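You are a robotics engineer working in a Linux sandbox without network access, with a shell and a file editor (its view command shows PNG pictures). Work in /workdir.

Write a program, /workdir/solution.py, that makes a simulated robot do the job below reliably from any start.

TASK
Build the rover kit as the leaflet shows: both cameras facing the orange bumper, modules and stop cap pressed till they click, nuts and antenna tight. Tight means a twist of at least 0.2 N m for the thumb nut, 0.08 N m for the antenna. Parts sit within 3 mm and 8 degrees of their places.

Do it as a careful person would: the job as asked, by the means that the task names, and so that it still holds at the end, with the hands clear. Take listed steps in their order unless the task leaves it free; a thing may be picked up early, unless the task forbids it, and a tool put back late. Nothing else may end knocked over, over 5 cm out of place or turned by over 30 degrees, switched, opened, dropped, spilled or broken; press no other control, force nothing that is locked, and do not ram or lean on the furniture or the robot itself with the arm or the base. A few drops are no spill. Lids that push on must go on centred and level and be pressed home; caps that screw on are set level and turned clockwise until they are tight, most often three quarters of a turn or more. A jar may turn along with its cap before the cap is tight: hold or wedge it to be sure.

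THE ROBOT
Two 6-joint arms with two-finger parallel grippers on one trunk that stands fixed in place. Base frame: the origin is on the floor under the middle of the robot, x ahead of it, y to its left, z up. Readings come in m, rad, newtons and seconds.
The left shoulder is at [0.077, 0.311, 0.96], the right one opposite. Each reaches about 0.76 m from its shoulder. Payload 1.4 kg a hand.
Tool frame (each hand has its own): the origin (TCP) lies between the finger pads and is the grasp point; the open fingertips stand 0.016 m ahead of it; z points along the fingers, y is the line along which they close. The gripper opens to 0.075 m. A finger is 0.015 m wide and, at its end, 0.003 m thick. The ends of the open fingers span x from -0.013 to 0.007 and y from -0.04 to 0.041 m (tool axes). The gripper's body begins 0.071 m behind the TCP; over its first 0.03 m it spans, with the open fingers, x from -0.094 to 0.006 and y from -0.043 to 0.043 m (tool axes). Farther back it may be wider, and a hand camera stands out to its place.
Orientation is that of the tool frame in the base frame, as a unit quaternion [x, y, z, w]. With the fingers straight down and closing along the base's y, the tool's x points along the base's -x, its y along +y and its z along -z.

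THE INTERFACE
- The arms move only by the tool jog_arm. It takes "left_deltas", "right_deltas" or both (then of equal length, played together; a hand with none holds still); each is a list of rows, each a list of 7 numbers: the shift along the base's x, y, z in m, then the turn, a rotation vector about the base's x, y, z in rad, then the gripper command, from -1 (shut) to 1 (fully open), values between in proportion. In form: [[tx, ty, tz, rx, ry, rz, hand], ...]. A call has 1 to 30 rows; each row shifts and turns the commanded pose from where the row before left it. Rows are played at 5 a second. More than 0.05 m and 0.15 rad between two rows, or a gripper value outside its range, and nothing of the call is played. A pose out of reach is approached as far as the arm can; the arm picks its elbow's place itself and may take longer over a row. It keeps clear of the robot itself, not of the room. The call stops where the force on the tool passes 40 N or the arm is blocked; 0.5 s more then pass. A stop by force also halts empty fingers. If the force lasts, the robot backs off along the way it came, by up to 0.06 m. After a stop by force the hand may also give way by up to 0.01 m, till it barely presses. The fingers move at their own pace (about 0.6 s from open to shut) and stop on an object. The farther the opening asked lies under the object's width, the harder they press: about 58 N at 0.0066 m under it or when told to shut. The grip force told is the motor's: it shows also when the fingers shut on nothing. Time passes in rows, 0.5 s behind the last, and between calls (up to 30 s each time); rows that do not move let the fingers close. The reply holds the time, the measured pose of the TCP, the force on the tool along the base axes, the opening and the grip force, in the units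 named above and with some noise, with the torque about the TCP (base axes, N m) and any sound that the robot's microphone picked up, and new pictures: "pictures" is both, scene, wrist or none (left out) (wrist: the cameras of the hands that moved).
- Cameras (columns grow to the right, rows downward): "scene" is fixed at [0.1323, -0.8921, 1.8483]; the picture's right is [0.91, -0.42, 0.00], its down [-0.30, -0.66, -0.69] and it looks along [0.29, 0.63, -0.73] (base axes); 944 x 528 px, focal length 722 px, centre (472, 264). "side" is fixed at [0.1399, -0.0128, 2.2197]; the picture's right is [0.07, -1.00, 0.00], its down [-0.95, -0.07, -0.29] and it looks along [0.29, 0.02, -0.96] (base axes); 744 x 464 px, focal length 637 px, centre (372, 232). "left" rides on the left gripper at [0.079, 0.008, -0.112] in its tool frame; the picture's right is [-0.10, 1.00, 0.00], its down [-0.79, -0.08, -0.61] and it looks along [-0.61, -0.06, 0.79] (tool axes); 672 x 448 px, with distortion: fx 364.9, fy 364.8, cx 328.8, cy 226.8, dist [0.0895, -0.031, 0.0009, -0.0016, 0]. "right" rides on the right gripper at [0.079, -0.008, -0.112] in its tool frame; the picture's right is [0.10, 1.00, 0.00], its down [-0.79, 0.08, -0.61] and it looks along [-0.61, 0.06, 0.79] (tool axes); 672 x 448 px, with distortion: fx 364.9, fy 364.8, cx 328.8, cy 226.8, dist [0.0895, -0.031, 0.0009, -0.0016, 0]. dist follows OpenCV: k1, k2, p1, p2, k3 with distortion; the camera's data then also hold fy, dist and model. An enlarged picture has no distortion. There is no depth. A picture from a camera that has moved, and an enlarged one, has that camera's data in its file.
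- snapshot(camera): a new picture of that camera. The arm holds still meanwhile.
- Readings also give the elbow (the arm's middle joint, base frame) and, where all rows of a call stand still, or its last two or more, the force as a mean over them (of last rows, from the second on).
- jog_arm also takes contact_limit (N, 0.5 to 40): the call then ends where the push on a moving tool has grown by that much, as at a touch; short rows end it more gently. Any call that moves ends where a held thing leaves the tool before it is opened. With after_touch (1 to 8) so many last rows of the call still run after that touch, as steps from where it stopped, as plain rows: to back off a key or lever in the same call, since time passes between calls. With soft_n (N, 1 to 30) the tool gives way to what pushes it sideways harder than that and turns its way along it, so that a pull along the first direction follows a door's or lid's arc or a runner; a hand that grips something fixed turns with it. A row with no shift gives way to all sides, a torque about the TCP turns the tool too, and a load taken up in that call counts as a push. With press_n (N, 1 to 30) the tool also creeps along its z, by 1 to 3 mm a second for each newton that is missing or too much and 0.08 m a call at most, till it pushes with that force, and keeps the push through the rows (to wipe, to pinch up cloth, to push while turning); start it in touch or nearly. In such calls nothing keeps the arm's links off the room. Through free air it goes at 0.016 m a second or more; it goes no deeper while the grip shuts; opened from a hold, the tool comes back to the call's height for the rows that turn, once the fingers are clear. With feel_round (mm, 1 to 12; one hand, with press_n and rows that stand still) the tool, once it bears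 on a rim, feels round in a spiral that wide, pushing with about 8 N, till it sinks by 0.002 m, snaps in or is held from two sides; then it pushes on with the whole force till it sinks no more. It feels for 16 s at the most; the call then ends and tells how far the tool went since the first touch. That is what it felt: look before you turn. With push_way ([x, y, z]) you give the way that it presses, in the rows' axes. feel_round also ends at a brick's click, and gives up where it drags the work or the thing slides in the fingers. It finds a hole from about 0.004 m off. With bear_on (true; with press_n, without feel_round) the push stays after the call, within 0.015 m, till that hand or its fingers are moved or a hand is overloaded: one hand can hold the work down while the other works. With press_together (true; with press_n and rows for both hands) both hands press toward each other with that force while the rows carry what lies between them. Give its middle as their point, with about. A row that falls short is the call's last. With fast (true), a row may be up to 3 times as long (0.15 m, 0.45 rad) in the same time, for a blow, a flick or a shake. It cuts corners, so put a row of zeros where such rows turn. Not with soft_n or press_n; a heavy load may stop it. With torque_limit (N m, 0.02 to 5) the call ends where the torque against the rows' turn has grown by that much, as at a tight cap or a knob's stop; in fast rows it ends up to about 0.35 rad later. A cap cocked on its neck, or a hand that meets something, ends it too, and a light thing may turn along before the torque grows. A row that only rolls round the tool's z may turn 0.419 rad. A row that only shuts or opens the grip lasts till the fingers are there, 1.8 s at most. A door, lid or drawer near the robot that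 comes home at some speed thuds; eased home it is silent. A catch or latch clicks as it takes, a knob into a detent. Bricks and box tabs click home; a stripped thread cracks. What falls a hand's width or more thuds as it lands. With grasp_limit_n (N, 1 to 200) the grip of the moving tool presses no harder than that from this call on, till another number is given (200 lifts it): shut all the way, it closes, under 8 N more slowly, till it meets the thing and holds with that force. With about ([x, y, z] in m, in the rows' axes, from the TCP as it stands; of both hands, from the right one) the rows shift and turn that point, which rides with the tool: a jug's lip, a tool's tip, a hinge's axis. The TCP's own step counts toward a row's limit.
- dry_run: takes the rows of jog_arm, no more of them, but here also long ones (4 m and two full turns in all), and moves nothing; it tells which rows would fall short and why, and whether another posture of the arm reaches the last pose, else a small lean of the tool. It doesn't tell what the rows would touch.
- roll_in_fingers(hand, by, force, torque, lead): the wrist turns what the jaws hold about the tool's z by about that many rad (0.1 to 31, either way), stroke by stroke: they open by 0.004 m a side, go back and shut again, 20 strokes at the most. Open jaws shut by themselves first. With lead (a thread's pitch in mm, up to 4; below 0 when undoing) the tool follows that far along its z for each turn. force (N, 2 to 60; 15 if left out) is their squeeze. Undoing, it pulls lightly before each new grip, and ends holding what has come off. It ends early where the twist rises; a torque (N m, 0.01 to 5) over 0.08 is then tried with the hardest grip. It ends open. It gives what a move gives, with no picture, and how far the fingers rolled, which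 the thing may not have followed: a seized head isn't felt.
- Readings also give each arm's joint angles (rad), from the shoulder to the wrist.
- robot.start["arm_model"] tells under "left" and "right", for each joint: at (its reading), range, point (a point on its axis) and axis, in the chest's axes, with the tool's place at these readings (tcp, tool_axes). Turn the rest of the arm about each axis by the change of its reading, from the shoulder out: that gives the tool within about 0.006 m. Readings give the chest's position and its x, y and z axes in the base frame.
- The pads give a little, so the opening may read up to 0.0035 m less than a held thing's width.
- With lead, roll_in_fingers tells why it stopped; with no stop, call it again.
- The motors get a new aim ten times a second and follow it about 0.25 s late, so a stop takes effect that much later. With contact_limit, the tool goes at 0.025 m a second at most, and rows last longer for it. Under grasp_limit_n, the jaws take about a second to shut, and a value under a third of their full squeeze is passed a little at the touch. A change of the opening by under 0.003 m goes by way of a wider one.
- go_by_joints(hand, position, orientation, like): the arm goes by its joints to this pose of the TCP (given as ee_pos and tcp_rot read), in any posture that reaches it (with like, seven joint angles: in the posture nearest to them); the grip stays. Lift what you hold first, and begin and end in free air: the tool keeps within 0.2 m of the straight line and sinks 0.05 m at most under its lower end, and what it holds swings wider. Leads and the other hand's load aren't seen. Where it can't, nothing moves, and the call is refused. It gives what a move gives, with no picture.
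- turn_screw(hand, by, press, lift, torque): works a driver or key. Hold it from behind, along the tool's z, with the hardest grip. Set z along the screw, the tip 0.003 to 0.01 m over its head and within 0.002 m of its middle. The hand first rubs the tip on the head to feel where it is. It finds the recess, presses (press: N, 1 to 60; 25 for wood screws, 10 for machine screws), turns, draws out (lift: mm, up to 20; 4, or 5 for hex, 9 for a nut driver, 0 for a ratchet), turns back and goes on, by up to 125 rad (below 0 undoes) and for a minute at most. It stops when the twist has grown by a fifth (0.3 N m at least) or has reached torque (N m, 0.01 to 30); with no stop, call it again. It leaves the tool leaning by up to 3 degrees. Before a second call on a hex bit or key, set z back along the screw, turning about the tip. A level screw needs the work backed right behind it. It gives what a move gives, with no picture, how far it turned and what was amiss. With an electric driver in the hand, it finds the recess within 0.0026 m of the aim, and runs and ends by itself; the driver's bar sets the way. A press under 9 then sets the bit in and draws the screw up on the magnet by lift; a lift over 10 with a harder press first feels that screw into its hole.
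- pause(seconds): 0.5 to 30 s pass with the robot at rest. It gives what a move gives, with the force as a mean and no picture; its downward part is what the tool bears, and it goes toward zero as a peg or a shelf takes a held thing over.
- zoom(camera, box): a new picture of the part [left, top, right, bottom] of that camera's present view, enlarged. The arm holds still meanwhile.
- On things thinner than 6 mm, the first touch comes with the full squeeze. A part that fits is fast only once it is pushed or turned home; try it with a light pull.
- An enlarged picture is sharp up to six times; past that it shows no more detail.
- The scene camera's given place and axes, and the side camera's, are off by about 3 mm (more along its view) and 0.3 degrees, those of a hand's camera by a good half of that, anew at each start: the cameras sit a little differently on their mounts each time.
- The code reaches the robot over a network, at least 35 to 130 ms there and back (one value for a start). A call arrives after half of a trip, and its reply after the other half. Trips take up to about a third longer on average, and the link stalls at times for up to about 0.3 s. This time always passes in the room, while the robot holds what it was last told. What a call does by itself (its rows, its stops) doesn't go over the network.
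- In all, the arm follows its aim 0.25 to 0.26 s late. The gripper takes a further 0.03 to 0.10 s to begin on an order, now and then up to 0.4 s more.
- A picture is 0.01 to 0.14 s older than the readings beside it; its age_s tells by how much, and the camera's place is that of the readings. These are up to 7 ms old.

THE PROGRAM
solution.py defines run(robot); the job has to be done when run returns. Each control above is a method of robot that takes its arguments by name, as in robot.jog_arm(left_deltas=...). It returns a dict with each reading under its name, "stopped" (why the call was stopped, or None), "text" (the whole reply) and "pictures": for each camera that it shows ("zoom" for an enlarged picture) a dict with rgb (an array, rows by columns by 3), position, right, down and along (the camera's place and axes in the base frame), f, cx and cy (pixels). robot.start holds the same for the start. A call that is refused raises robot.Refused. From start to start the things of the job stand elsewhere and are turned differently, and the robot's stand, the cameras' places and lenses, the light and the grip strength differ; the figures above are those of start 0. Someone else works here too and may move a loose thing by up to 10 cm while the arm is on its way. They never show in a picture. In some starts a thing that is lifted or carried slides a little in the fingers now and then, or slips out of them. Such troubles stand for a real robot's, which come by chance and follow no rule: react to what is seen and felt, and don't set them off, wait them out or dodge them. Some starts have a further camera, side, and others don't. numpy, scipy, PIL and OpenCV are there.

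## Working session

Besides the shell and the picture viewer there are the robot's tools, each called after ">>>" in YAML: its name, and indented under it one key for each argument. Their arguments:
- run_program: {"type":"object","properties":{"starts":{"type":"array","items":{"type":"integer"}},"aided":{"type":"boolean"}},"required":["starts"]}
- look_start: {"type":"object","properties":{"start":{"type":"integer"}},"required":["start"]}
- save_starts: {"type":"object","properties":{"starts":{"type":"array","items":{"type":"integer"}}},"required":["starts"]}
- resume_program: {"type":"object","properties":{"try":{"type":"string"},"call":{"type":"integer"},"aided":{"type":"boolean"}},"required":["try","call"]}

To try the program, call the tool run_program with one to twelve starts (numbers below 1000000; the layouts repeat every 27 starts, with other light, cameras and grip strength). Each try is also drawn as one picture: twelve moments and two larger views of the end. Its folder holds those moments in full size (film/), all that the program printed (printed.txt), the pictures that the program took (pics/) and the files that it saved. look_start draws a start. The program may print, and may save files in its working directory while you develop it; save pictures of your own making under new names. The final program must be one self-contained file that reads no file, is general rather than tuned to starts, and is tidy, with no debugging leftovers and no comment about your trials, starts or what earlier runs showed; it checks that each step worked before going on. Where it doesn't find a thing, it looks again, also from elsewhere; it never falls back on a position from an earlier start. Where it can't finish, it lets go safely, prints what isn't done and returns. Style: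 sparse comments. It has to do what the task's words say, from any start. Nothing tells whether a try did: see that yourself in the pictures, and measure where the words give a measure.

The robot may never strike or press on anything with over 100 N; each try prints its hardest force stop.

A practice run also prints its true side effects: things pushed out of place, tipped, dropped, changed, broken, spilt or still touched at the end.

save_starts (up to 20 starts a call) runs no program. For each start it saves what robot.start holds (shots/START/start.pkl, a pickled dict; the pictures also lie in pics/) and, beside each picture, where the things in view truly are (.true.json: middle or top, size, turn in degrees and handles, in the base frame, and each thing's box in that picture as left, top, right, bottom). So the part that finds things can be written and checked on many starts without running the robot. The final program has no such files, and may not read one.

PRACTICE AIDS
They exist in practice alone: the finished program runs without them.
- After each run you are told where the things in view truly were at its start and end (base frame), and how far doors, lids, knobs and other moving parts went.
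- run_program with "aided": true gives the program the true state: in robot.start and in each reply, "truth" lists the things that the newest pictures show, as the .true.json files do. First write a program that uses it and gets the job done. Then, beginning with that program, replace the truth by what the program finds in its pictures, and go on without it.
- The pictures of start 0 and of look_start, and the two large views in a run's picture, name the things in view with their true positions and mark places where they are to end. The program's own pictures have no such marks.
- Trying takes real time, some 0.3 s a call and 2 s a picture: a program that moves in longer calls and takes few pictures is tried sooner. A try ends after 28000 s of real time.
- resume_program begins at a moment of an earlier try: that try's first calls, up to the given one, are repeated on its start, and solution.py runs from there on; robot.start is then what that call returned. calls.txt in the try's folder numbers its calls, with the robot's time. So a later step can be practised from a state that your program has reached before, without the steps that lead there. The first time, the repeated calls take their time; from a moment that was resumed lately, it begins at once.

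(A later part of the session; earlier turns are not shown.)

```bash
cd /workdir; cat src/g_find.py src/i_job.py
```

```text
# ---------------------------------------------------------------- finding and following the parts

RACK = (('short spacer', -160), ('short spacer', -115), ('short spacer', -70), ('long spacer', -25), ('long spacer', 20),
        ('long spacer', 65), ('antenna', 110), ('mast', 161.5))
LOOSE = ('base', 'plywood deck', 'top deck', 'rack', 'computer', 'battery', 'driver', 'stereo camera', 'lidar', 'stop cap',
         'nut', 'nut', 'nut')
TURNS = {'stereo camera': (180,), 'driver': (45, -45, 90), **dict.fromkeys(LOOSE[:3], (15, -15, 30, -30, 45, -45, 90, -90, 180))}
DIM, SEEN, GOOD = 0.45, 0.58, 0.64
# The plywood deck tips about its two front spacers when the stereo camera is pushed on.
HINGE = np.array([0, -31, 0]) * MM
UNKNOWN = Body('unknown', Model().box(620, 0, 440, 1100, 740, 905, None, ''))


class Finder(Planner):
    def track(self, cameras, part, point, size, sigma, axes=None):
        return self.match([self.picture(name, point, size) for name in cameras], part, sigma, axes)

    def loose_deck(self, part):
        """The mounted plywood deck, if work on this part may tip it."""
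        deck = self.named('plywood deck')
        return deck if part.name in (deck.name, 'stereo camera') and deck.parent is self.named('base') else None

    def leaps(self, part):
        """Sudden shifts to reckon with, as frames and their new places: the deck tips, a held part slides."""
        deck, leaps = self.loose_deck(part), []
        if deck:
            level = pose(np.array(SEATS[deck.name][1][0]) * MM)
            leaps += [(deck, swung(level, apply(level, HINGE), (a * DEG, 0, 0))) for a in (0, 3.5, 7)]
        if self.holder(part):
            leaps += [(part, shifted(part.local, 0.008 * np.array([np.cos(a), 0, np.sin(a)]))) for a in np.arange(6) * np.pi / 3]
        return leaps

    def match(self, views, part, sigma, axes=None):
        """Fits a part that may have shifted by sigma, or by more; gives the share of its outline found."""
        start, deck = self.belief.save(), self.loose_deck(part)
        best = -1, 0, 0, start
        trials = [(1, None), (3, None), *((2, leap) for leap in self.leaps(part)), (8, None), (1, None)]
        for i, (wider, leap) in enumerate(trials):
            self.belief.restore(best[3] if i == len(trials) - 1 else start)
            if leap:
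                leap[0].local = leap[1]
            self.belief.loosen(part, wider * sigma, axes=axes)
            self.belief.loosen(self.named('base'), (wider - 1) * spread(0.4, 0, 0, 0.3))
            if deck:
                self.belief.loosen(deck, np.r_[0, 0, 0, 0.6 * wider * DEG, 0, 0], axes=deck.T @ pose(HINGE))
            for hand in self.hands:
                self.belief.loosen(hand.tool, (wider - 1) * spread(0.5, 0.5, 0.1, 0.1))
            edges = fit(self.belief, views, self.parts, self.scene())
            share, whole = support(edges, part)[0], support(edges)[0]
            twins = [b for b in self.parts if b.name == part.name and np.linalg.norm(gap(b.T, part.T)[:3]) < 0.01]
            if (share + whole) / 2 > best[0] + 0.04 and len(twins) == 1:
                best = (share + whole) / 2, min(share, whole + 0.25), whole, self.belief.save()
            if best[1] > 0.68 and best[2] > (0.7 if deck else GOOD):
                break
        self.belief.restore(best[3] if best[1] > DIM else start)
        return best[1]

    def size_of(self, part):
        return float(np.clip(2 * part.model.radius + 0.03, 0.09, 0.3))

    def sight(self, hands, part, side, up=0, lean=0):
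        """Measures where a part lies."""
        sigma = spread(side, up, lean, 0 if part.name in ROUND else side)
        return self.track([h.side for h in hands], part, apply(part.T, part.model.middle), self.size_of(part), sigma)

    def watch(self, hands, part, slide=0.5):
        """Measures how a held part lies in the fingers; gives whether it was seen."""
        sigma = slide * np.array([MM, 0.3 * MM, MM, 0.5 * DEG, 2 * DEG, 0.5 * DEG])
        point = apply(part.T, part.model.middle * (1, 1, 0.5))
        share = self.track([h.side for h in hands], part, point, self.size_of(part), sigma, self.holder(part).T)
        return share > DIM or slide < 3 and self.watch(hands, part, 3)

    def stand_aside(self):
        for hand in self.hands:
            T = pose(hand.origin[:3, 3] + (0.13, 0.2 * hand.sign, 0.02), aim(hand.sign, 5 * DEG))
            if np.linalg.norm(gap(hand.T, T)[:3]) > 0.02:
                self.travel(hand, T)

    def overlook(self, hand, point, swing, distance=0.34):
        for elevation in np.radians([55, 45, 35]):
            for far in (distance, distance + 0.08):
                V = self.viewpoint(hand, point, far, self.bearing(hand, point) - hand.sign * swing * DEG, elevation)
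                if hand.joints(V)[1] > 0.15 and self.room(hand, V) > 0.018:
                    self.approach(hand, V)
                    return True
        return False

    def approach(self, hand, goal, width=None, later=()):
        """Travels to a pose; the other arm gives way if it is near that pose, the later ones or the way there."""
        other = self.other(hand)
        if min(self.apart(hand, T) for T in (goal, *later)) > 0.04:
            with suppress(NoWay):
                return self.travel(hand, goal, width)
        try:
            self.travel(other, self.rest(other))
        except NoWay:
            self.travel(hand, self.rest(hand))
            self.travel(other, self.rest(other))
        self.travel(hand, goal, width)

    def confirm(self, part, camera, views, near, reach):
        """Tries the places in the views that look like the part; keeps the one where its outline fits best."""
        group = [b for b in self.parts if part in b.chain()]
        others = [b for b in self.parts if b not in group and b.name not in ('bars', 'unknown')]
        start = self.belief.save()

        def trial(view, T, side, yaw):
            self.belief.restore(start)
            part.parent, part.local = None, T
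            self.belief.loosen(part, spread(side, 0.1, 0.05, 0 if part.name in ROUND else yaw), keep=0)
            edges = fit(self.belief, [view], group, self.scene())
            share, count = support(edges)
            marks = np.concatenate([e.support() for e in edges]).mean() if count > 25 and clearance([part], others) > -0.002 else -1
            return min(share, marks + 0.1), part.T, self.belief.save()

        best = 0, None, None
        for T in candidates(views, part.name, [b for b in self.scene() if b not in group and b is not UNKNOWN]):
            self.belief.restore(start)
            point = apply(T, part.model.middle)
            if near is not None and np.linalg.norm((point - near)[:2]) > reach:
                continue
            if any(b.model.distance(apply(inv(b.T), point[None]), 0.01) < 0.003 for b in others + [surroundings()] * (near is None)):
                continue
            view = self.picture(camera, point, 2 * part.model.radius + 0.05)
            found = trial(view, T, 6, 2 if part.name == 'rack' else 8)
            for a in TURNS.get(part.name, ()):
                if 0.2 < found[0] < GOOD or part.name == 'stereo camera':
                    found = max(found, trial(view, T @ flat(0, 0, 0, a * DEG), 6, 8), key=lambda f: f[0] - 0.02 * (f is not found))
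            for a in (6, -6) * (part.name == 'base'):
                found = max(found, trial(view, found[1] @ flat(0, 0, 0, a * DEG), 2, 1.5), key=lambda f: f[0] - 0.02 * (f is not found))
            best = max(best, found, key=lambda f: f[0])
            if best[0] > GOOD:
                break
        self.belief.restore(best[2] if best[0] > SEEN else start)
        return best[0] > SEEN

    def tiles(self):
        return [self.picture('scene', np.array([0.6, y, BENCH]), 0.6) for y in (-0.33, 0.36, 0.02)]

    def find(self, part, near=None, reach=0.16):
        """Looks for a part, first with the scene camera, then from the hands."""
        if near is not None and self.confirm(part, 'scene', [self.picture('scene', near, 0.45)], near, reach):
            return
        spots = [near] * 3 if near is not None else []
        spots += [np.array([x, y, BENCH]) for x, y in ((0.5, -0.27), (0.5, 0.35), (0.65, -0.33), (0.65, 0.38), (0.55, -0.1), (0.55, 0.15))]
        for i, spot in enumerate(spots):
            hand = self.left if spot[1] > 0 else self.right
            if self.overlook(hand, spot, (0, 35, -25)[i % 3]):
                views = [self.picture(hand.side, spot, 1.0)]
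                if self.confirm(part, hand.side, views, near if spot is near else None, reach):
                    return
        self.stand_aside()
        if not self.confirm(part, 'scene', self.tiles(), None, 0):
            raise Failed(f'the {part.name} is not to be seen')

    def review(self):
        """Finds again whatever is no longer where it stood on the bench."""
        views = self.tiles()
        for part in [b for b in self.parts if b.name in LOOSE and b.parent is None]:
            start, point = self.belief.save(), apply(part.T, part.model.middle)
            self.belief.loosen(part, spread(1, 0, 0, 0.5))
            share, count = support(fit(self.belief, views, [b for b in self.parts if part in b.chain()], self.scene()))
            self.belief.restore(start)
            if count > 40 and share < DIM:
                if part.name != 'base' or self.track(['scene'], part, point, 0.3, spread(2, 0, 0, 1.5)) < SEEN:
                    self.confirm(part, 'scene', views, point, 0.16)

    def spot(self, part, places, hand=None):
        """Looks for a part at these places (parent, pose on it), with the scene camera or from a hand."""
        for parent, local in places:
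            point = apply(local if parent is None else parent.T @ local, part.model.middle)
            if hand is None or self.overlook(hand, point, 15, 0.26):
                start = self.belief.save()
                part.parent, part.local = parent, local
                self.belief.loosen(part, spread(0.5, 0.5, 0.3, 0.3), keep=0)
                sigma = spread(1.5, 2, 1, 0 if part.name in ROUND else 1.5)
                if self.track([hand.side if hand else 'scene'], part, point, self.size_of(part), sigma) > SEEN:
                    return True
                self.belief.restore(start)
        return False

    def recover(self, part, places):
        """Finds a lost part: where it was last thought to be, at these places, or else on the bench."""
        self.stand_aside()
        self.review()
        places, point = [(part.parent, part.local), *places], apply(part.T, part.model.middle)
        if not any(self.spot(part, places, hand) for hand in (None, self.left if point[1] > 0 else self.right)):
            self.find(part, point * (1, 1, 0) + BENCH * UP)

    def add(self, name, local=None, parent=None):
        part = Body(name, self.models[name], local, parent)
        self.parts.append(part)
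        self.belief.loosen(part, spread(0.7, 0.1, 0.1, 0 if name in ROUND else 1))
        return part

    def recognize(self, hand, point):
        """Fits what the hand's camera sees to the known parts, which tells how the arm's readings are off."""
        views, start = [self.picture(hand.side, point, 1.0)], self.belief.save()
        best = SEEN, start
        for scale in (0, 2, 3):
            self.belief.restore(start)
            if scale:
                hand.mistrust(scale)
            share = support(fit(self.belief, views, self.parts, self.scene(), 1500 + 2000 * scale))[0]
            if share > best[0] + 0.02 * (best[1] is not start):
                best = share, self.belief.save()
            if best[0] > 0.7:
                break
        self.belief.restore(best[1])
        return best[1] is not start

    def calibrate(self, hand):
        point = np.array([0.56, 0.28 * hand.sign, BENCH])
        if not any(self.overlook(hand, point, swing) and self.recognize(hand, point) for swing in (0, 20, -15)):
            raise Failed('the parts are not to be made out from the hand')
        point = apply(self.named('base').T, 0.05 * UP)
        any(self.overlook(hand, point, swing) and self.recognize(hand, point) for swing in (40, 10, 25))

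    def survey(self):
        self.models, self.parts = kit_models(), [UNKNOWN]
        self.stand_aside()
        self.parts, views, missing = [], self.tiles(), []
        for name in LOOSE:
            part = self.add(name, flat(2, 0, 0))
            for small, x in RACK if name == 'rack' else []:
                self.add(small, flat(x * MM, 0, 8 * MM), part)
            if not self.confirm(part, 'scene', views, None, 0):
                missing.append(part)
        self.parts += [UNKNOWN] * any(b.name in ('base', 'rack') for b in missing)
        for hand in self.hands:
            self.calibrate(hand)
        for part in missing:
            self.find(part)
        self.parts = [b for b in self.parts if b is not UNKNOWN]
        for name in ('plywood deck', 'top deck'):
            self.add('bars', shifted(self.named(name).T, -0.016 * UP))


# ---------------------------------------------------------------- the job

class Builder(Worker):
    def post_grips(self, hand, base, post, poses, low):
        """Ways to hold a post while the base goes through these poses: (ease, tool poses), best first."""
        found, home = [], base.local
        for z in (low, low + 15, low + 30):
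            points = [apply(T, np.array([*post, z]) * MM) for T in poses]
            for tilt in np.radians([52, 58, 64, 46, 40]):
                for swing in np.radians([-10, 5, 20, 35, 48, -22]) * -hand.sign:
                    path = [pose(p, aim(self.bearing(hand, p) + swing, tilt)) for p in points]
                    ease = 1.0
                    for k in (0, -1, len(poses) // 2):
                        base.local = poses[k]
                        ease = min(ease, self.ease(hand, path[k], 0.024, None, 0.2)) if ease > 0.2 else ease
                    found.append((ease - (z - low) / 300, path))
        base.local = home
        return sorted(found, key=lambda f: -f[0])[:8]

    def shift_base(self, goal, low):
        """Slides and turns the base on the bench, with a hand on each side post."""
        base = self.named('base')
        poses = [base.T] + steps(base.T, goal, 0.005, 0.05)
        pairs = [(min(a, b, min(clearance(self.left.shape(A[k], 0.024), self.right.shape(B[k], 0.024), 0.03) for k in (0, -1)) / 0.03), A, B)
                 for a, A in self.post_grips(self.left, base, POSTS[0], poses, low)[:4]
                 for b, B in self.post_grips(self.right, base, POSTS[1], poses, low)[:4]]
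        ease, *paths = max(pairs, key=lambda p: p[0])
        if ease < 0.2:
            raise Failed('the base is out of reach')
        paths = dict(zip(self.hands, paths))
        holds = {hand: inv(base.T) @ path[0] for hand, path in paths.items()}

        def behind(T):
            return shifted(T, -0.03 * T[:3, 2])

        for hand in self.hands:
            go = self.approach if hand is self.left else self.travel
            go(hand, behind(base.T @ holds[hand]), 0.024)
            if self.track([hand.side], base, apply(base.T, (0, 0, 0.08)), 0.3, spread(0.5, 0, 0, 0.3)) < DIM:
                raise Lost(base)
            self.move(hand, base.T @ holds[hand], 0.008)
        for hand in self.hands:
            hand.grip = 0
        self.play({hand: [hand.order] for hand in self.hands}, grasp_limit_n=20)
        marks = [apply(inv(base.T), hand.T[:3, 3]) for hand in self.hands]
        pushes = {hand: np.array([np.r_[3 * unit(B[:3, 3] - A[:3, 3]), 0, 0, 0] for A, B in zip(path, path[1:])]) for hand, path in paths.items()}
        self.play({hand: hand.orders(path[1:], pushes[hand] * np.minimum(1, np.arange(1, len(path))[:, None] / 3), False) for hand, path in paths.items()})
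        for _ in range(4):
            if max(np.linalg.norm(gap(hand.T, path[-1])[:2]) for hand, path in paths.items()) < 0.004:
                break
            self.play({hand: [displaced(hand.order, s * gap(hand.T, path[-1])) for s in (0.45, 0.9)] for hand, path in paths.items()})
        self.play({hand: hand.orders([hand.T] * 3) for hand in self.hands})
        was, now = marks[1] - marks[0], self.right.T[:3, 3] - self.left.T[:3, 3]
        T = flat(0, 0, BENCH, np.arctan2(now[1], now[0]) - np.arctan2(was[1], was[0]))
        base.local = shifted(T, ((self.left.T[:3, 3] + self.right.T[:3, 3]) / 2 - apply(T, np.mean(marks, 0))) * (1, 1, 0))
        for hand in self.hands:
            hand.grip = 0.024
        self.play({hand: [hand.order] for hand in self.hands}, grasp_limit_n=200)
        self.play({hand: hand.orders(steps(hand.T, behind(hand.T), 0.008)) for hand in self.hands})
        if self.track(('left', 'right'), base, apply(base.T, (0, 0, 0.08)), 0.3, spread(2, 0, 0, 1.5)) < DIM:
            raise Lost(base)

    def place_base(self, yaw, low):
        """Brings the base as near to the robot as the rack allows, turned so that the next parts can be reached."""
        base = self.named('base')
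        others = [b for b in self.parts if base not in b.chain()]
        for _ in range(5):
            goals = [flat(x, y, BENCH, yaw * DEG) for x in np.arange(0.56, 0.7, 0.003) for y in (0.04, 0.03, 0.05)]
            goal = next((T for T in goals if clearance([Body('', base.model, T)], others, 0.012) > 0.011), flat(*base.T[:3, 3], yaw * DEG))
            d = gap(base.T, goal)
            if np.linalg.norm(d[:2]) < 0.008 and abs(d[5]) < 5 * DEG:
                break
            try:
                self.shift_base(between(base.T, goal, 1 / np.ceil(abs(d[5]) + 0.001)), low)
            except Lost:
                self.recover(base, [])

    def install(self, name, index=0):
        """Sets the next part of this kind on its seat and makes it fast."""
        seat, entry = self.seat(name, index)
        base = self.named('base')
        part = next(b for b in self.parts if b.name == name and base not in b.chain())
        self.home, self.clicked, lost = (part.parent, part.local), False, False
        for _ in range(6):
            try:
                if lost:
                    self.recover(part, [(seat.parent, shifted(seat.local, 0.002 * UP)), self.home])
                    lost = False
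                fast = name in CLICKS or name in THREADS
                if self.holder(part) or not (self.started(part, seat, entry) if fast else self.seated(part, seat)):
                    self.mount(part, seat, entry)
                if self.started(part, seat, entry):
                    self.fasten(part, seat)
                if self.seated(part, seat) and (self.clicked or name not in CLICKS):
                    return
            except Failed as trouble:
                print(trouble)
                lost = lost or isinstance(trouble, Lost)
        raise Failed(f'the {name} could not be fitted')

    def seated(self, part, seat):
        d = self.off(part, seat)
        square = lean_of(part.T) < 5 * DEG and (part.name in ROUND or abs(d[5]) < 6 * DEG)
        return square and np.linalg.norm(d[:2]) < 0.003 and d[2] < SEATED.get(part.name, 2.5 * MM)

    def steps(self):
        def fit_on(name, index=0):
            return name, lambda: self.install(name, index)

        yield 'look round', self.survey
        yield 'base', lambda: self.place_base(-115, 75)
        yield from (fit_on('driver'), fit_on('battery'))
        yield from (fit_on('short spacer', i) for i in (2, 1, 0))
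        yield from (fit_on('plywood deck'), fit_on('stereo camera'))
        yield 'turn of the base', lambda: self.place_base(-28, 110)
        yield fit_on('computer')
        yield from (fit_on('long spacer', i) for i in (2, 1, 0))
        yield fit_on('top deck')
        yield from (fit_on('nut', i) for i in (2, 1, 0))
        yield from (fit_on(name) for name in ('stop cap', 'lidar', 'antenna', 'mast'))

    def put_away(self, hand):
        """Sets down what a hand still holds."""
        part = hand.held
        for spot in [Frame(self.home[1], self.home[0])] + self.spots(part):
            if hand.held and self.stance(hand, part, part.local, spot.T, 0.02, hand.width + 3 * MM, 0.2)[1] is not None:
                with suppress(Failed):
                    self.set_down(hand, part, spot)

    def finish(self):
        for hand in self.hands:
            if hand.held:
                self.put_away(hand)
            with suppress(Failed):
                self.approach(hand, self.rest(hand))


def run(robot):
    builder = Builder(robot)
    todo = list(builder.steps())
    try:
        while todo:
            todo[0][1]()
            todo.pop(0)
    except (Failed, robot.Refused) as trouble:
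        print(f'Stopped: {trouble}. Not done: {", ".join(name for name, _ in todo)}.')
    builder.finish()
    if not todo:
        print('The rover is built.')
```

```bash
cd /workdir; cat src/h_work.py
```

```text
# ---------------------------------------------------------------- picking up and setting on

SLIDERS = ('computer', 'lidar', 'battery', 'driver')


def down(force):
    return np.array([0, 0, -force, 0, 0, 0])


class Worker(Finder):
    def pick(self, hand, part, G, width):
        hold = inv(G) @ part.T

        def goal(z):
            return shifted(part.T @ inv(hold), z * UP)

        self.approach(hand, goal(0.03), opening(width), [goal(0)])
        if self.sight([hand], part, 2.0) < SEEN:
            raise Lost(part)
        self.move(hand, goal(0.015), 0.008)
        self.settle(hand, goal(0.015), 1.5 * MM, 2)
        self.move(hand, goal(0), 0.006)
        self.settle(hand, goal(0), 1.5 * MM, 2)
        self.grip(hand, 0)
        if not max(-0.005, -0.7 * width) < hand.width - width < 0.003:
            self.grip(hand, opening(width))
            self.move(hand, goal(0.035), 0.01)
            raise Lost(part, 'was missed by the fingers')
        self.home = part.parent, part.local
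        self.belief.attach(part, hand.tool)
        hand.held, hand.span = part, hand.width
        self.belief.loosen(part, np.array([0.7 * MM, MM, 0.7 * MM, DEG, DEG, DEG]), axes=hand.T)
        self.move(hand, shifted(hand.T, 0.028 * UP), 0.008)

    def relax(self, hand):
        self.follow(hand, [hand.T] * 2, down(0))

    def release(self, hand, host):
        part, hand.held = hand.held, None
        self.belief.attach(part, host)
        self.follow(hand, [hand.T] * 2, down(0.4))
        widths = [min(OPEN, hand.width + k * MM) for k in ((9, 13, 18, 25, 32) if hand.width > 0.005 else (5,))]
        self.grip(hand, max(widths, key=lambda w: min(self.room(hand, shifted(hand.T, z * UP), w, most=0.008) for z in (0, 0.015, 0.03))))

    def rise(self, hand, height=0.025):
        """Lifts the hand, and tilts it up where the arm would not reach otherwise."""
        T = shifted(hand.T, height * UP)
        ways = [swung(T, apply(T, TIP), a * DEG * turn(heading_of(T) * UP)[:, 1]) for a in (0, -3, 3, -6, 6, -10)]
        self.move(hand, max(ways, key=lambda T: min(0.28, hand.joints(T)[1])), 0.008)

    def jostle(self):
        self.belief.loosen(self.named('base'), spread(0.4, 0, 0, 0.25))

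    def off(self, part, seat):
        """How far a part's foot lies from a seat, in base axes."""
        return gap(seat.T, part.T)

    def over(self, part, seat, height):
        return shifted(seat.T, height * UP) @ inv(part.local)

    def astray(self, part, seat):
        d = self.off(part, seat)
        return np.linalg.norm(d[:2]) + abs(d[5]) * part.model.radius * 0.6 * (part.name not in ROUND) + 0.015 * np.linalg.norm(d[3:5])

    def carry(self, hand, part, seat, entry):
        """Takes the held part to just over its seat, with the other hand looking on."""
        G = self.stance(hand, part, part.local, seat.T, entry + 0.008, hand.width + 3 * MM, -9)[1]
        if part.name in ROUND:
            seat.put(pose(seat.T[:3, 3], turn(UP * wrap(yaw_of(G @ part.local) - yaw_of(seat.T))) @ seat.T[:3, :3]))
        high = next((z for z in (0.02, 0.015) if hand.joints(shifted(G, (entry + z) * UP))[1] > 0.07), 0.01)
        poses = [shifted(G, z * UP) for z in (0, entry / 2, entry + high, entry)]
        other = self.other(hand)
        V = self.vantage(other, part, poses)

        def look_on():
            if np.abs(gap(other.T, V)).max() > 0.005 and self.apart(other, V) > 0.03:
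                with suppress(NoWay):
                    self.travel(other, V)

        look_on()
        self.approach(hand, poses[2], later=poses)
        look_on()

    def align(self, hand, part, seat, height):
        """Brings the held part over its seat by sight, coming down to this height."""
        for look in range(4):
            before = self.off(part, seat)
            if not self.watch(self.hands, part, 0.2 if look else 1.0):
                raise Failed(f'the {part.name} is not to be made out in the fingers')
            if look and np.linalg.norm((self.off(part, seat) - before)[:2]) < 1.5 * MM:
                break
            self.move(hand, self.over(part, seat, height + 0.003), 0.005)
        for _ in range(2):
            if self.astray(part, seat) < MM:
                break
            self.move(hand, self.over(part, seat, height), 0.005)

    def wiggle(self, hand, goal, radius, force):
        """Comes down to a pose, pushes lightly and circles there."""
        way = steps(hand.T, goal, 0.002) + [goal]
        circle = [s * np.array([np.cos(a), np.sin(a), 0]) for s, a in zip(np.linspace(0.5, 1.1, 10), np.arange(10))] + [np.zeros(3)]
        pushes = [down(0)] * len(way) + [np.r_[0.2 * radius * c, 0, 0, 0] + down(force * min(1, (i + 1) / 4)) for i, c in enumerate(circle)]
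        self.follow(hand, way + [shifted(goal, radius * MM * c) for c in circle], np.array(pushes))
        self.jostle()

    def enter(self, hand, part, seat, entry):
        """Gets the held part started on its seat."""
        for attempt in range(3):
            self.align(hand, part, seat, entry + 0.003)
            for radius in (1.3, 2.0, 3.0):
                self.wiggle(hand, self.over(part, seat, entry - MM), radius, 1.0 + radius / 3)
                if radius > 1.5 or self.off(part, seat)[2] > entry - 0.0045 or self.loose_deck(part):
                    self.watch(self.hands, part, 0.5)
                if self.off(part, seat)[2] < entry - 0.003:
                    return
            self.relax(hand)
            self.move(hand, self.over(part, seat, entry + 0.012), 0.005)
        raise Failed(f'the {part.name} does not go on')

    def lower(self, hand, part, seat):
        """Takes the held part down the posts in stages, and eases it where it binds."""
        for _ in range(12):
            height = self.off(part, seat)[2] - 0.02
            if height < 0.004:
                break
            goal = self.over(part, seat, height)
            self.follow(hand, steps(hand.T, goal, 0.007) + [goal], down(0))
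            if self.off(part, seat)[2] > height + 0.007:
                self.relax(hand)
                self.watch(self.hands, part, 1.0)
                self.wiggle(hand, self.over(part, seat, self.off(part, seat)[2] - 0.003), 2.0, 1.5)

    def press(self, hand, part, seat):
        """Pushes the held part home, harder if it should click and has not."""
        goal = self.over(part, seat, 0)
        path = steps(hand.T, goal, 0.007)
        self.follow(hand, path + [goal] * 2, np.array([down(0)] * len(path) + [down(1), down(2)]))
        for force in (3.5, 6):
            if part.name in CLICKS and not self.clicked and (force < 4 or part.name != 'stereo camera'):
                self.follow(hand, [goal] * 3, down(force))
        self.jostle()

    def set_down(self, hand, part, spot):
        self.carry(hand, part, spot, 0.003)
        self.watch(self.hands, part, 1.0)
        self.move(hand, self.over(part, spot, 0.004), 0.006)
        self.follow(hand, [self.over(part, spot, 0)] * 3, np.array([down(0), down(0.5), down(1)]))
        self.release(hand, spot.parent)
        self.rise(hand)
        self.belief.loosen(part, spread(1, 2, 2, 0))
        self.belief.know(part, flat(*part.local[:2, 3], spot.local[2, 3], yaw_of(part.local)), spread(50, 0.1, 0.1, 50))

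    def spots(self, part):
        """Free places where a part could be set down, the nearest first."""
        deck, spots = self.named('top deck'), []
        if deck.parent and part.model.radius < 0.025:
            spots += [Frame(flat(x * MM, y * MM, 5 * MM), deck) for x, y in ((-38, -12), (-42, -55), (36, -5), (0, -72))]
        turns = [0] if part.name in ROUND else [0, 18, -18, 35, -35]
        bench = [flat(x, y, BENCH, yaw_of(part.T) + a * DEG) for x in np.arange(0.45, 0.63, 0.04) for y in np.arange(-0.4, 0.45, 0.05) for a in turns]
        spots += [Frame(T) for T in sorted(bench, key=lambda T: np.linalg.norm(gap(part.T, T) * (1, 1, 0, 0, 0, 0.08)))]
        others = [b for b in self.parts if b is not part]
        return [s for s in spots if clearance([Body('', part.model, shifted(s.T, 0.012 * UP))], others, 0.01) > 0.008]

    def detour(self, part, goal, rise, least, lead_in):
        """A free place from which a part is easier to take to its goal, and the way there that lead_in gives."""
        best = least + 0.15, None, None
        for spot in self.spots(part)[:130]:
            onward = self.ease_from(part, spot.T, goal, rise, best[0])
            if onward > best[0] + 0.05:
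                ease, *way = lead_in(spot)
                if ease > least + 0.1 and ease + 0.3 > best[0] + 0.05:
                    best = min(onward, ease + 0.3), spot, way
            if best[0] > 0.7:
                break
        return best[1:]

    def relay(self, part, goal, rise, least):
        """Sets a part down where a hand can take it on to its goal."""
        if self.plan(part, part.T, 0.02)[0] < least + 0.1:
            return False
        spot, way = self.detour(part, goal, rise, least, lambda spot: self.plan(part, spot.T, 0.02))
        if spot:
            self.pick(way[0], part, *way[1:])
            self.set_down(way[0], part, spot)
        return bool(spot)

    def drag(self, part, goal, rise, least):
        """Slides a flat part over the bench under two fingertips, to where it can be picked up."""
        hand = self.left if part.T[1, 3] > 0 else self.right
        top = apply(part.T, part.model.corners[:, 2].max() * UP)
        width = np.ptp(part.model.solids[-1].corners[:, 1]) * (0.5 if part.name in ROUND else 0.85)
        others = [b for b in self.parts if b is not part]

        def slide(spot):
            return [part.T] + steps(part.T, spot.T, 0.012, 0.08)

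        def lead_in(spot):
            if spot.parent or clearance([Body('', part.model, T) for T in slide(spot)[3:]], others, 0.01) < 0.006:
                return 0, None
            return self.touch(hand, [(top, slide(spot))], part, width)

        spot, way = self.detour(part, goal, rise, least, lead_in)
        if not spot:
            return False
        path = way[0]
        hold = inv(part.T) @ path[0]
        self.approach(hand, shifted(path[0], 0.025 * UP), width, path[::4])
        if self.sight([hand], part, 2.0) < SEEN:
            raise Lost(part)
        path = [T @ hold for T in slide(spot)]
        self.move(hand, shifted(path[0], 0.003 * UP), 0.008)
        self.follow(hand, [path[0]] * 3, np.array([down(1), down(3), down(4)]))
        hold = inv(hand.T) @ part.T
        self.follow(hand, path, np.r_[2.5 * unit(path[-1][:3, 3] - path[0][:3, 3]), 0, 0, 0] + down(4))
        self.relax(hand)
        T = hand.T @ hold
        part.local = flat(*T[:2, 3], BENCH, yaw_of(T))
        self.rise(hand, 0.04)
        if self.sight([hand], part, 5.0) < DIM:
            raise Lost(part)
        return True

    def fetch(self, part, goal, rise):
        """Picks a part up with the hand that can take it to its goal; gives that hand."""
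        for moves in range(4):
            ease, hand, G, width = self.plan(part, goal, rise)
            slides = part.name in SLIDERS and ease < 0.3
            if ease > (0.3 if moves else 0.55) or moves == 3 or not (slides and self.drag(part, goal, rise, ease) or self.relay(part, goal, rise, ease)):
                break
        if hand is None:
            raise Failed(f'the {part.name} is out of reach')
        self.pick(hand, part, G, width)
        return hand

    def lean_on(self, hand, G, force):
        self.move(hand, shifted(G, 0.003 * UP), 0.008)
        self.follow(hand, [G] * 4, np.outer((0, 0.3, 0.7, 1), down(force)))

    def steady(self, hand, deck, others=()):
        """The easiest way to set the fingertips on the rear of the plywood deck."""
        points = (-40.5, 44, 16.7), (40.5, 44, 16.7), (-58, 45, 4.7), (58, 45, 4.7)
        return self.touch(hand, [(apply(deck.T, np.array(p) * MM), [deck.T]) for p in points], deck, 0.008, others)

    def level(self, deck):
        """Presses the rear of the plywood deck down if it has tipped."""
        for force in (5, 7, 9):
            if lean_of(deck.local) < 1.5 * DEG:
                break
            ease, path, hand = max(((*self.steady(h, deck), h) for h in self.hands), key=lambda s: s[0])
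            if path is None:
                raise Failed('the rear of the plywood deck is out of reach')
            self.approach(hand, shifted(path[0], 0.022 * UP), 0.008, path)
            self.lean_on(hand, path[0], force)
            self.relax(hand)
            self.rise(hand, 0.035)
            self.jostle()
            self.sight([hand], deck, 0.2)

    def tap(self, part):
        """Presses on a part with the fingertips till it clicks; the other hand keeps a loose deck from tipping."""
        top = apply(part.T, part.model.corners[:, 2].max() * UP)
        hand = max(self.hands, key=lambda h: self.touch(h, [(top, [part.T])], part, 0.008)[0] + 0.3 * (np.linalg.norm(h.T[:3, 3] - top) < 0.08))
        path = self.touch(hand, [(top, [part.T])], part, 0.008)[1]
        if path is None:
            raise Failed(f'the top of the {part.name} is out of reach')
        G, other, deck, hold = path[0], self.other(hand), self.loose_deck(part), None
        self.approach(hand, shifted(G, 0.022 * UP), 0.008, [G])
        with suppress(NoWay):
            path = deck and self.steady(other, deck, hand.shape() + hand.shape(G) + hand.shape(shifted(G, 0.03 * UP)))[1]
            if path:
                self.travel(other, shifted(path[0], 0.022 * UP), 0.008)
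                self.lean_on(other, path[0], 6)
                hold = other
        self.lean_on(hand, G, 2)
        for force in (4, 6, 8, 10, 12, 15):
            if self.clicked or deck and force > 8 or not self.follow(hand, [G] * 3, down(force)):
                break
        for h in [hand, hold] if hold else [hand]:
            self.relax(h)
            self.rise(h)
        self.jostle()
        self.sight([hand], part, 0.5, 1, 0.5)

    def screw(self, part, seat):
        """Runs a nut or the antenna down stroke by stroke, with a grip that slips, and then tightens it."""
        squeeze, torque = THREADS[part.name]
        width = GRIPS[part.name][0][1] * MM
        wide = opening(width)

        def height():
            return self.off(part, seat)[2]

        def axis():
            return shifted(seat.T, max(0, height()) * UP)

        def stroke():
            return [axis() @ G for G in arc]

        def swing(to):
            poses = stroke()
            at = int(np.argmin([np.linalg.norm(gap(hand.T, G)[3:]) for G in poses]))
            way = poses[at:to + 1] if at < to else poses[to:at + 1][::-1]
            if self.play({hand: [wide] + hand.orders(steps(hand.T, poses[at], 0.006)[:-1] + way)}):
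                hand.learn()

        def look():
            self.jostle()
            for up in (0.6, 2):
                if self.sight([hand], part, 0.05, up, 0.05) > DIM + 0.05:
                    return
            self.rise(hand)
            raise Lost(part)

        self.belief.know(part, pose(seat.local[:3, 3] + height() * UP, turn(yaw_of(part.local) * UP)), spread(0.25, 50, 0.4, 50))
        hand, arc = max(((h, self.arc(h, part, axis())) for h in self.hands), key=lambda a: len(a[1]) + 2 * self.near(a[0], part))
        if len(arc) < 3:
            raise Failed(f'there is no room to turn the {part.name}')
        lookout = int(np.argmax([self.visible(part, seat.T, (G @ hand.mount)[:3, 3]) - 0.012 * i - 0.05 * (i > 0) for i, G in enumerate(arc)]))
        arc = [inv(axis()) @ G for G in arc]
        if not self.near(hand, part) or min(self.apart(hand, G) for G in stroke()) < 0.04:
            if self.near(hand, part):
                self.rise(hand)
            self.approach(hand, shifted(stroke()[len(arc) // 2], 0.025 * UP), wide, stroke())
            look()
            self.move(hand, stroke()[len(arc) // 2], 0.008)
        stalled, stops = False, 0
        for count in range(150):
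            looking = count % max(2, 20 // len(arc)) == 0 or stalled
            if looking:
                swing(lookout)
                look()
            if lookout or not looking:
                swing(0)
            poses = stroke()
            self.settle(hand, poses[0], 2 * MM, 3)
            if stalled or height() < 0.2 * MM:
                self.grip(hand, 0, 2.5 * squeeze)
                start, firm = hand.T, abs(hand.width - width) < 0.004
                slow = [G for A, B in zip(poses, poses[1:8]) for G in steps(A, B, 0.01, 0.036)]
                stalled = not self.follow(hand, slow, down(0), torque_limit=torque) and 'torque' in self.stop
                tight = stalled and firm and height() < SEATED[part.name] and (not stops or abs(gap(start, hand.T)[5]) < 22 * DEG)
                stops = stops + 1 if tight else 0
                if stops == 2:
                    break
            else:
                stalled = not self.play({hand: [0.0] + hand.orders(poses[1:], down(0.5))}, grasp_limit_n=squeeze, torque_limit=0.4 * torque)
        self.grip(hand, wide)
        self.rise(hand)
        if stops < 2:
            raise Failed(f'the {part.name} does not get tight')

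    def near(self, hand, part):
        return np.linalg.norm(hand.T[:3, 3] - part.T[:3, 3]) < 0.04

    def seat(self, name, index):
        host, places, entry = SEATS[name]
        return Frame(pose(np.array(places[index]) * MM), self.named(host)), entry * MM

    def started(self, part, seat, entry):
        d = self.off(part, seat)
        return np.linalg.norm(d[:2]) < 0.004 and d[2] < entry - 0.002

    def mount(self, part, seat, entry):
        if 'spacer' in part.name:
            # It slides down the last bit by itself, which leaves more room for the hand.
            seat, entry = Frame(shifted(seat.local, 0.012 * UP), seat.parent), entry - 0.012
        hand = self.holder(part) or self.fetch(part, seat.T, entry + 0.008)
        self.clicked = False
        if not self.started(part, seat, entry):
            self.carry(hand, part, seat, entry)
            self.enter(hand, part, seat, entry)
        if part.name not in THREADS:
            self.lower(hand, part, seat)
            self.press(hand, part, seat)
        self.release(hand, seat.parent)
        if 'spacer' in part.name:
            part.put(shifted(part.T, -(self.off(part, seat)[2] + 0.012) * UP))
        if part.name not in THREADS:
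            self.rise(hand)
        if self.sight(self.hands, part, 1, 1.5, 1) < DIM:
            self.rise(hand)
            raise Lost(part)

    def fasten(self, part, seat):
        deck = part is not self.loose_deck(part) and self.loose_deck(part)
        if part.name in THREADS:
            self.screw(part, seat)
        elif part.name in CLICKS and not self.clicked:
            if deck:
                self.level(deck)
            self.tap(part)
        if deck:
            self.level(deck)
```

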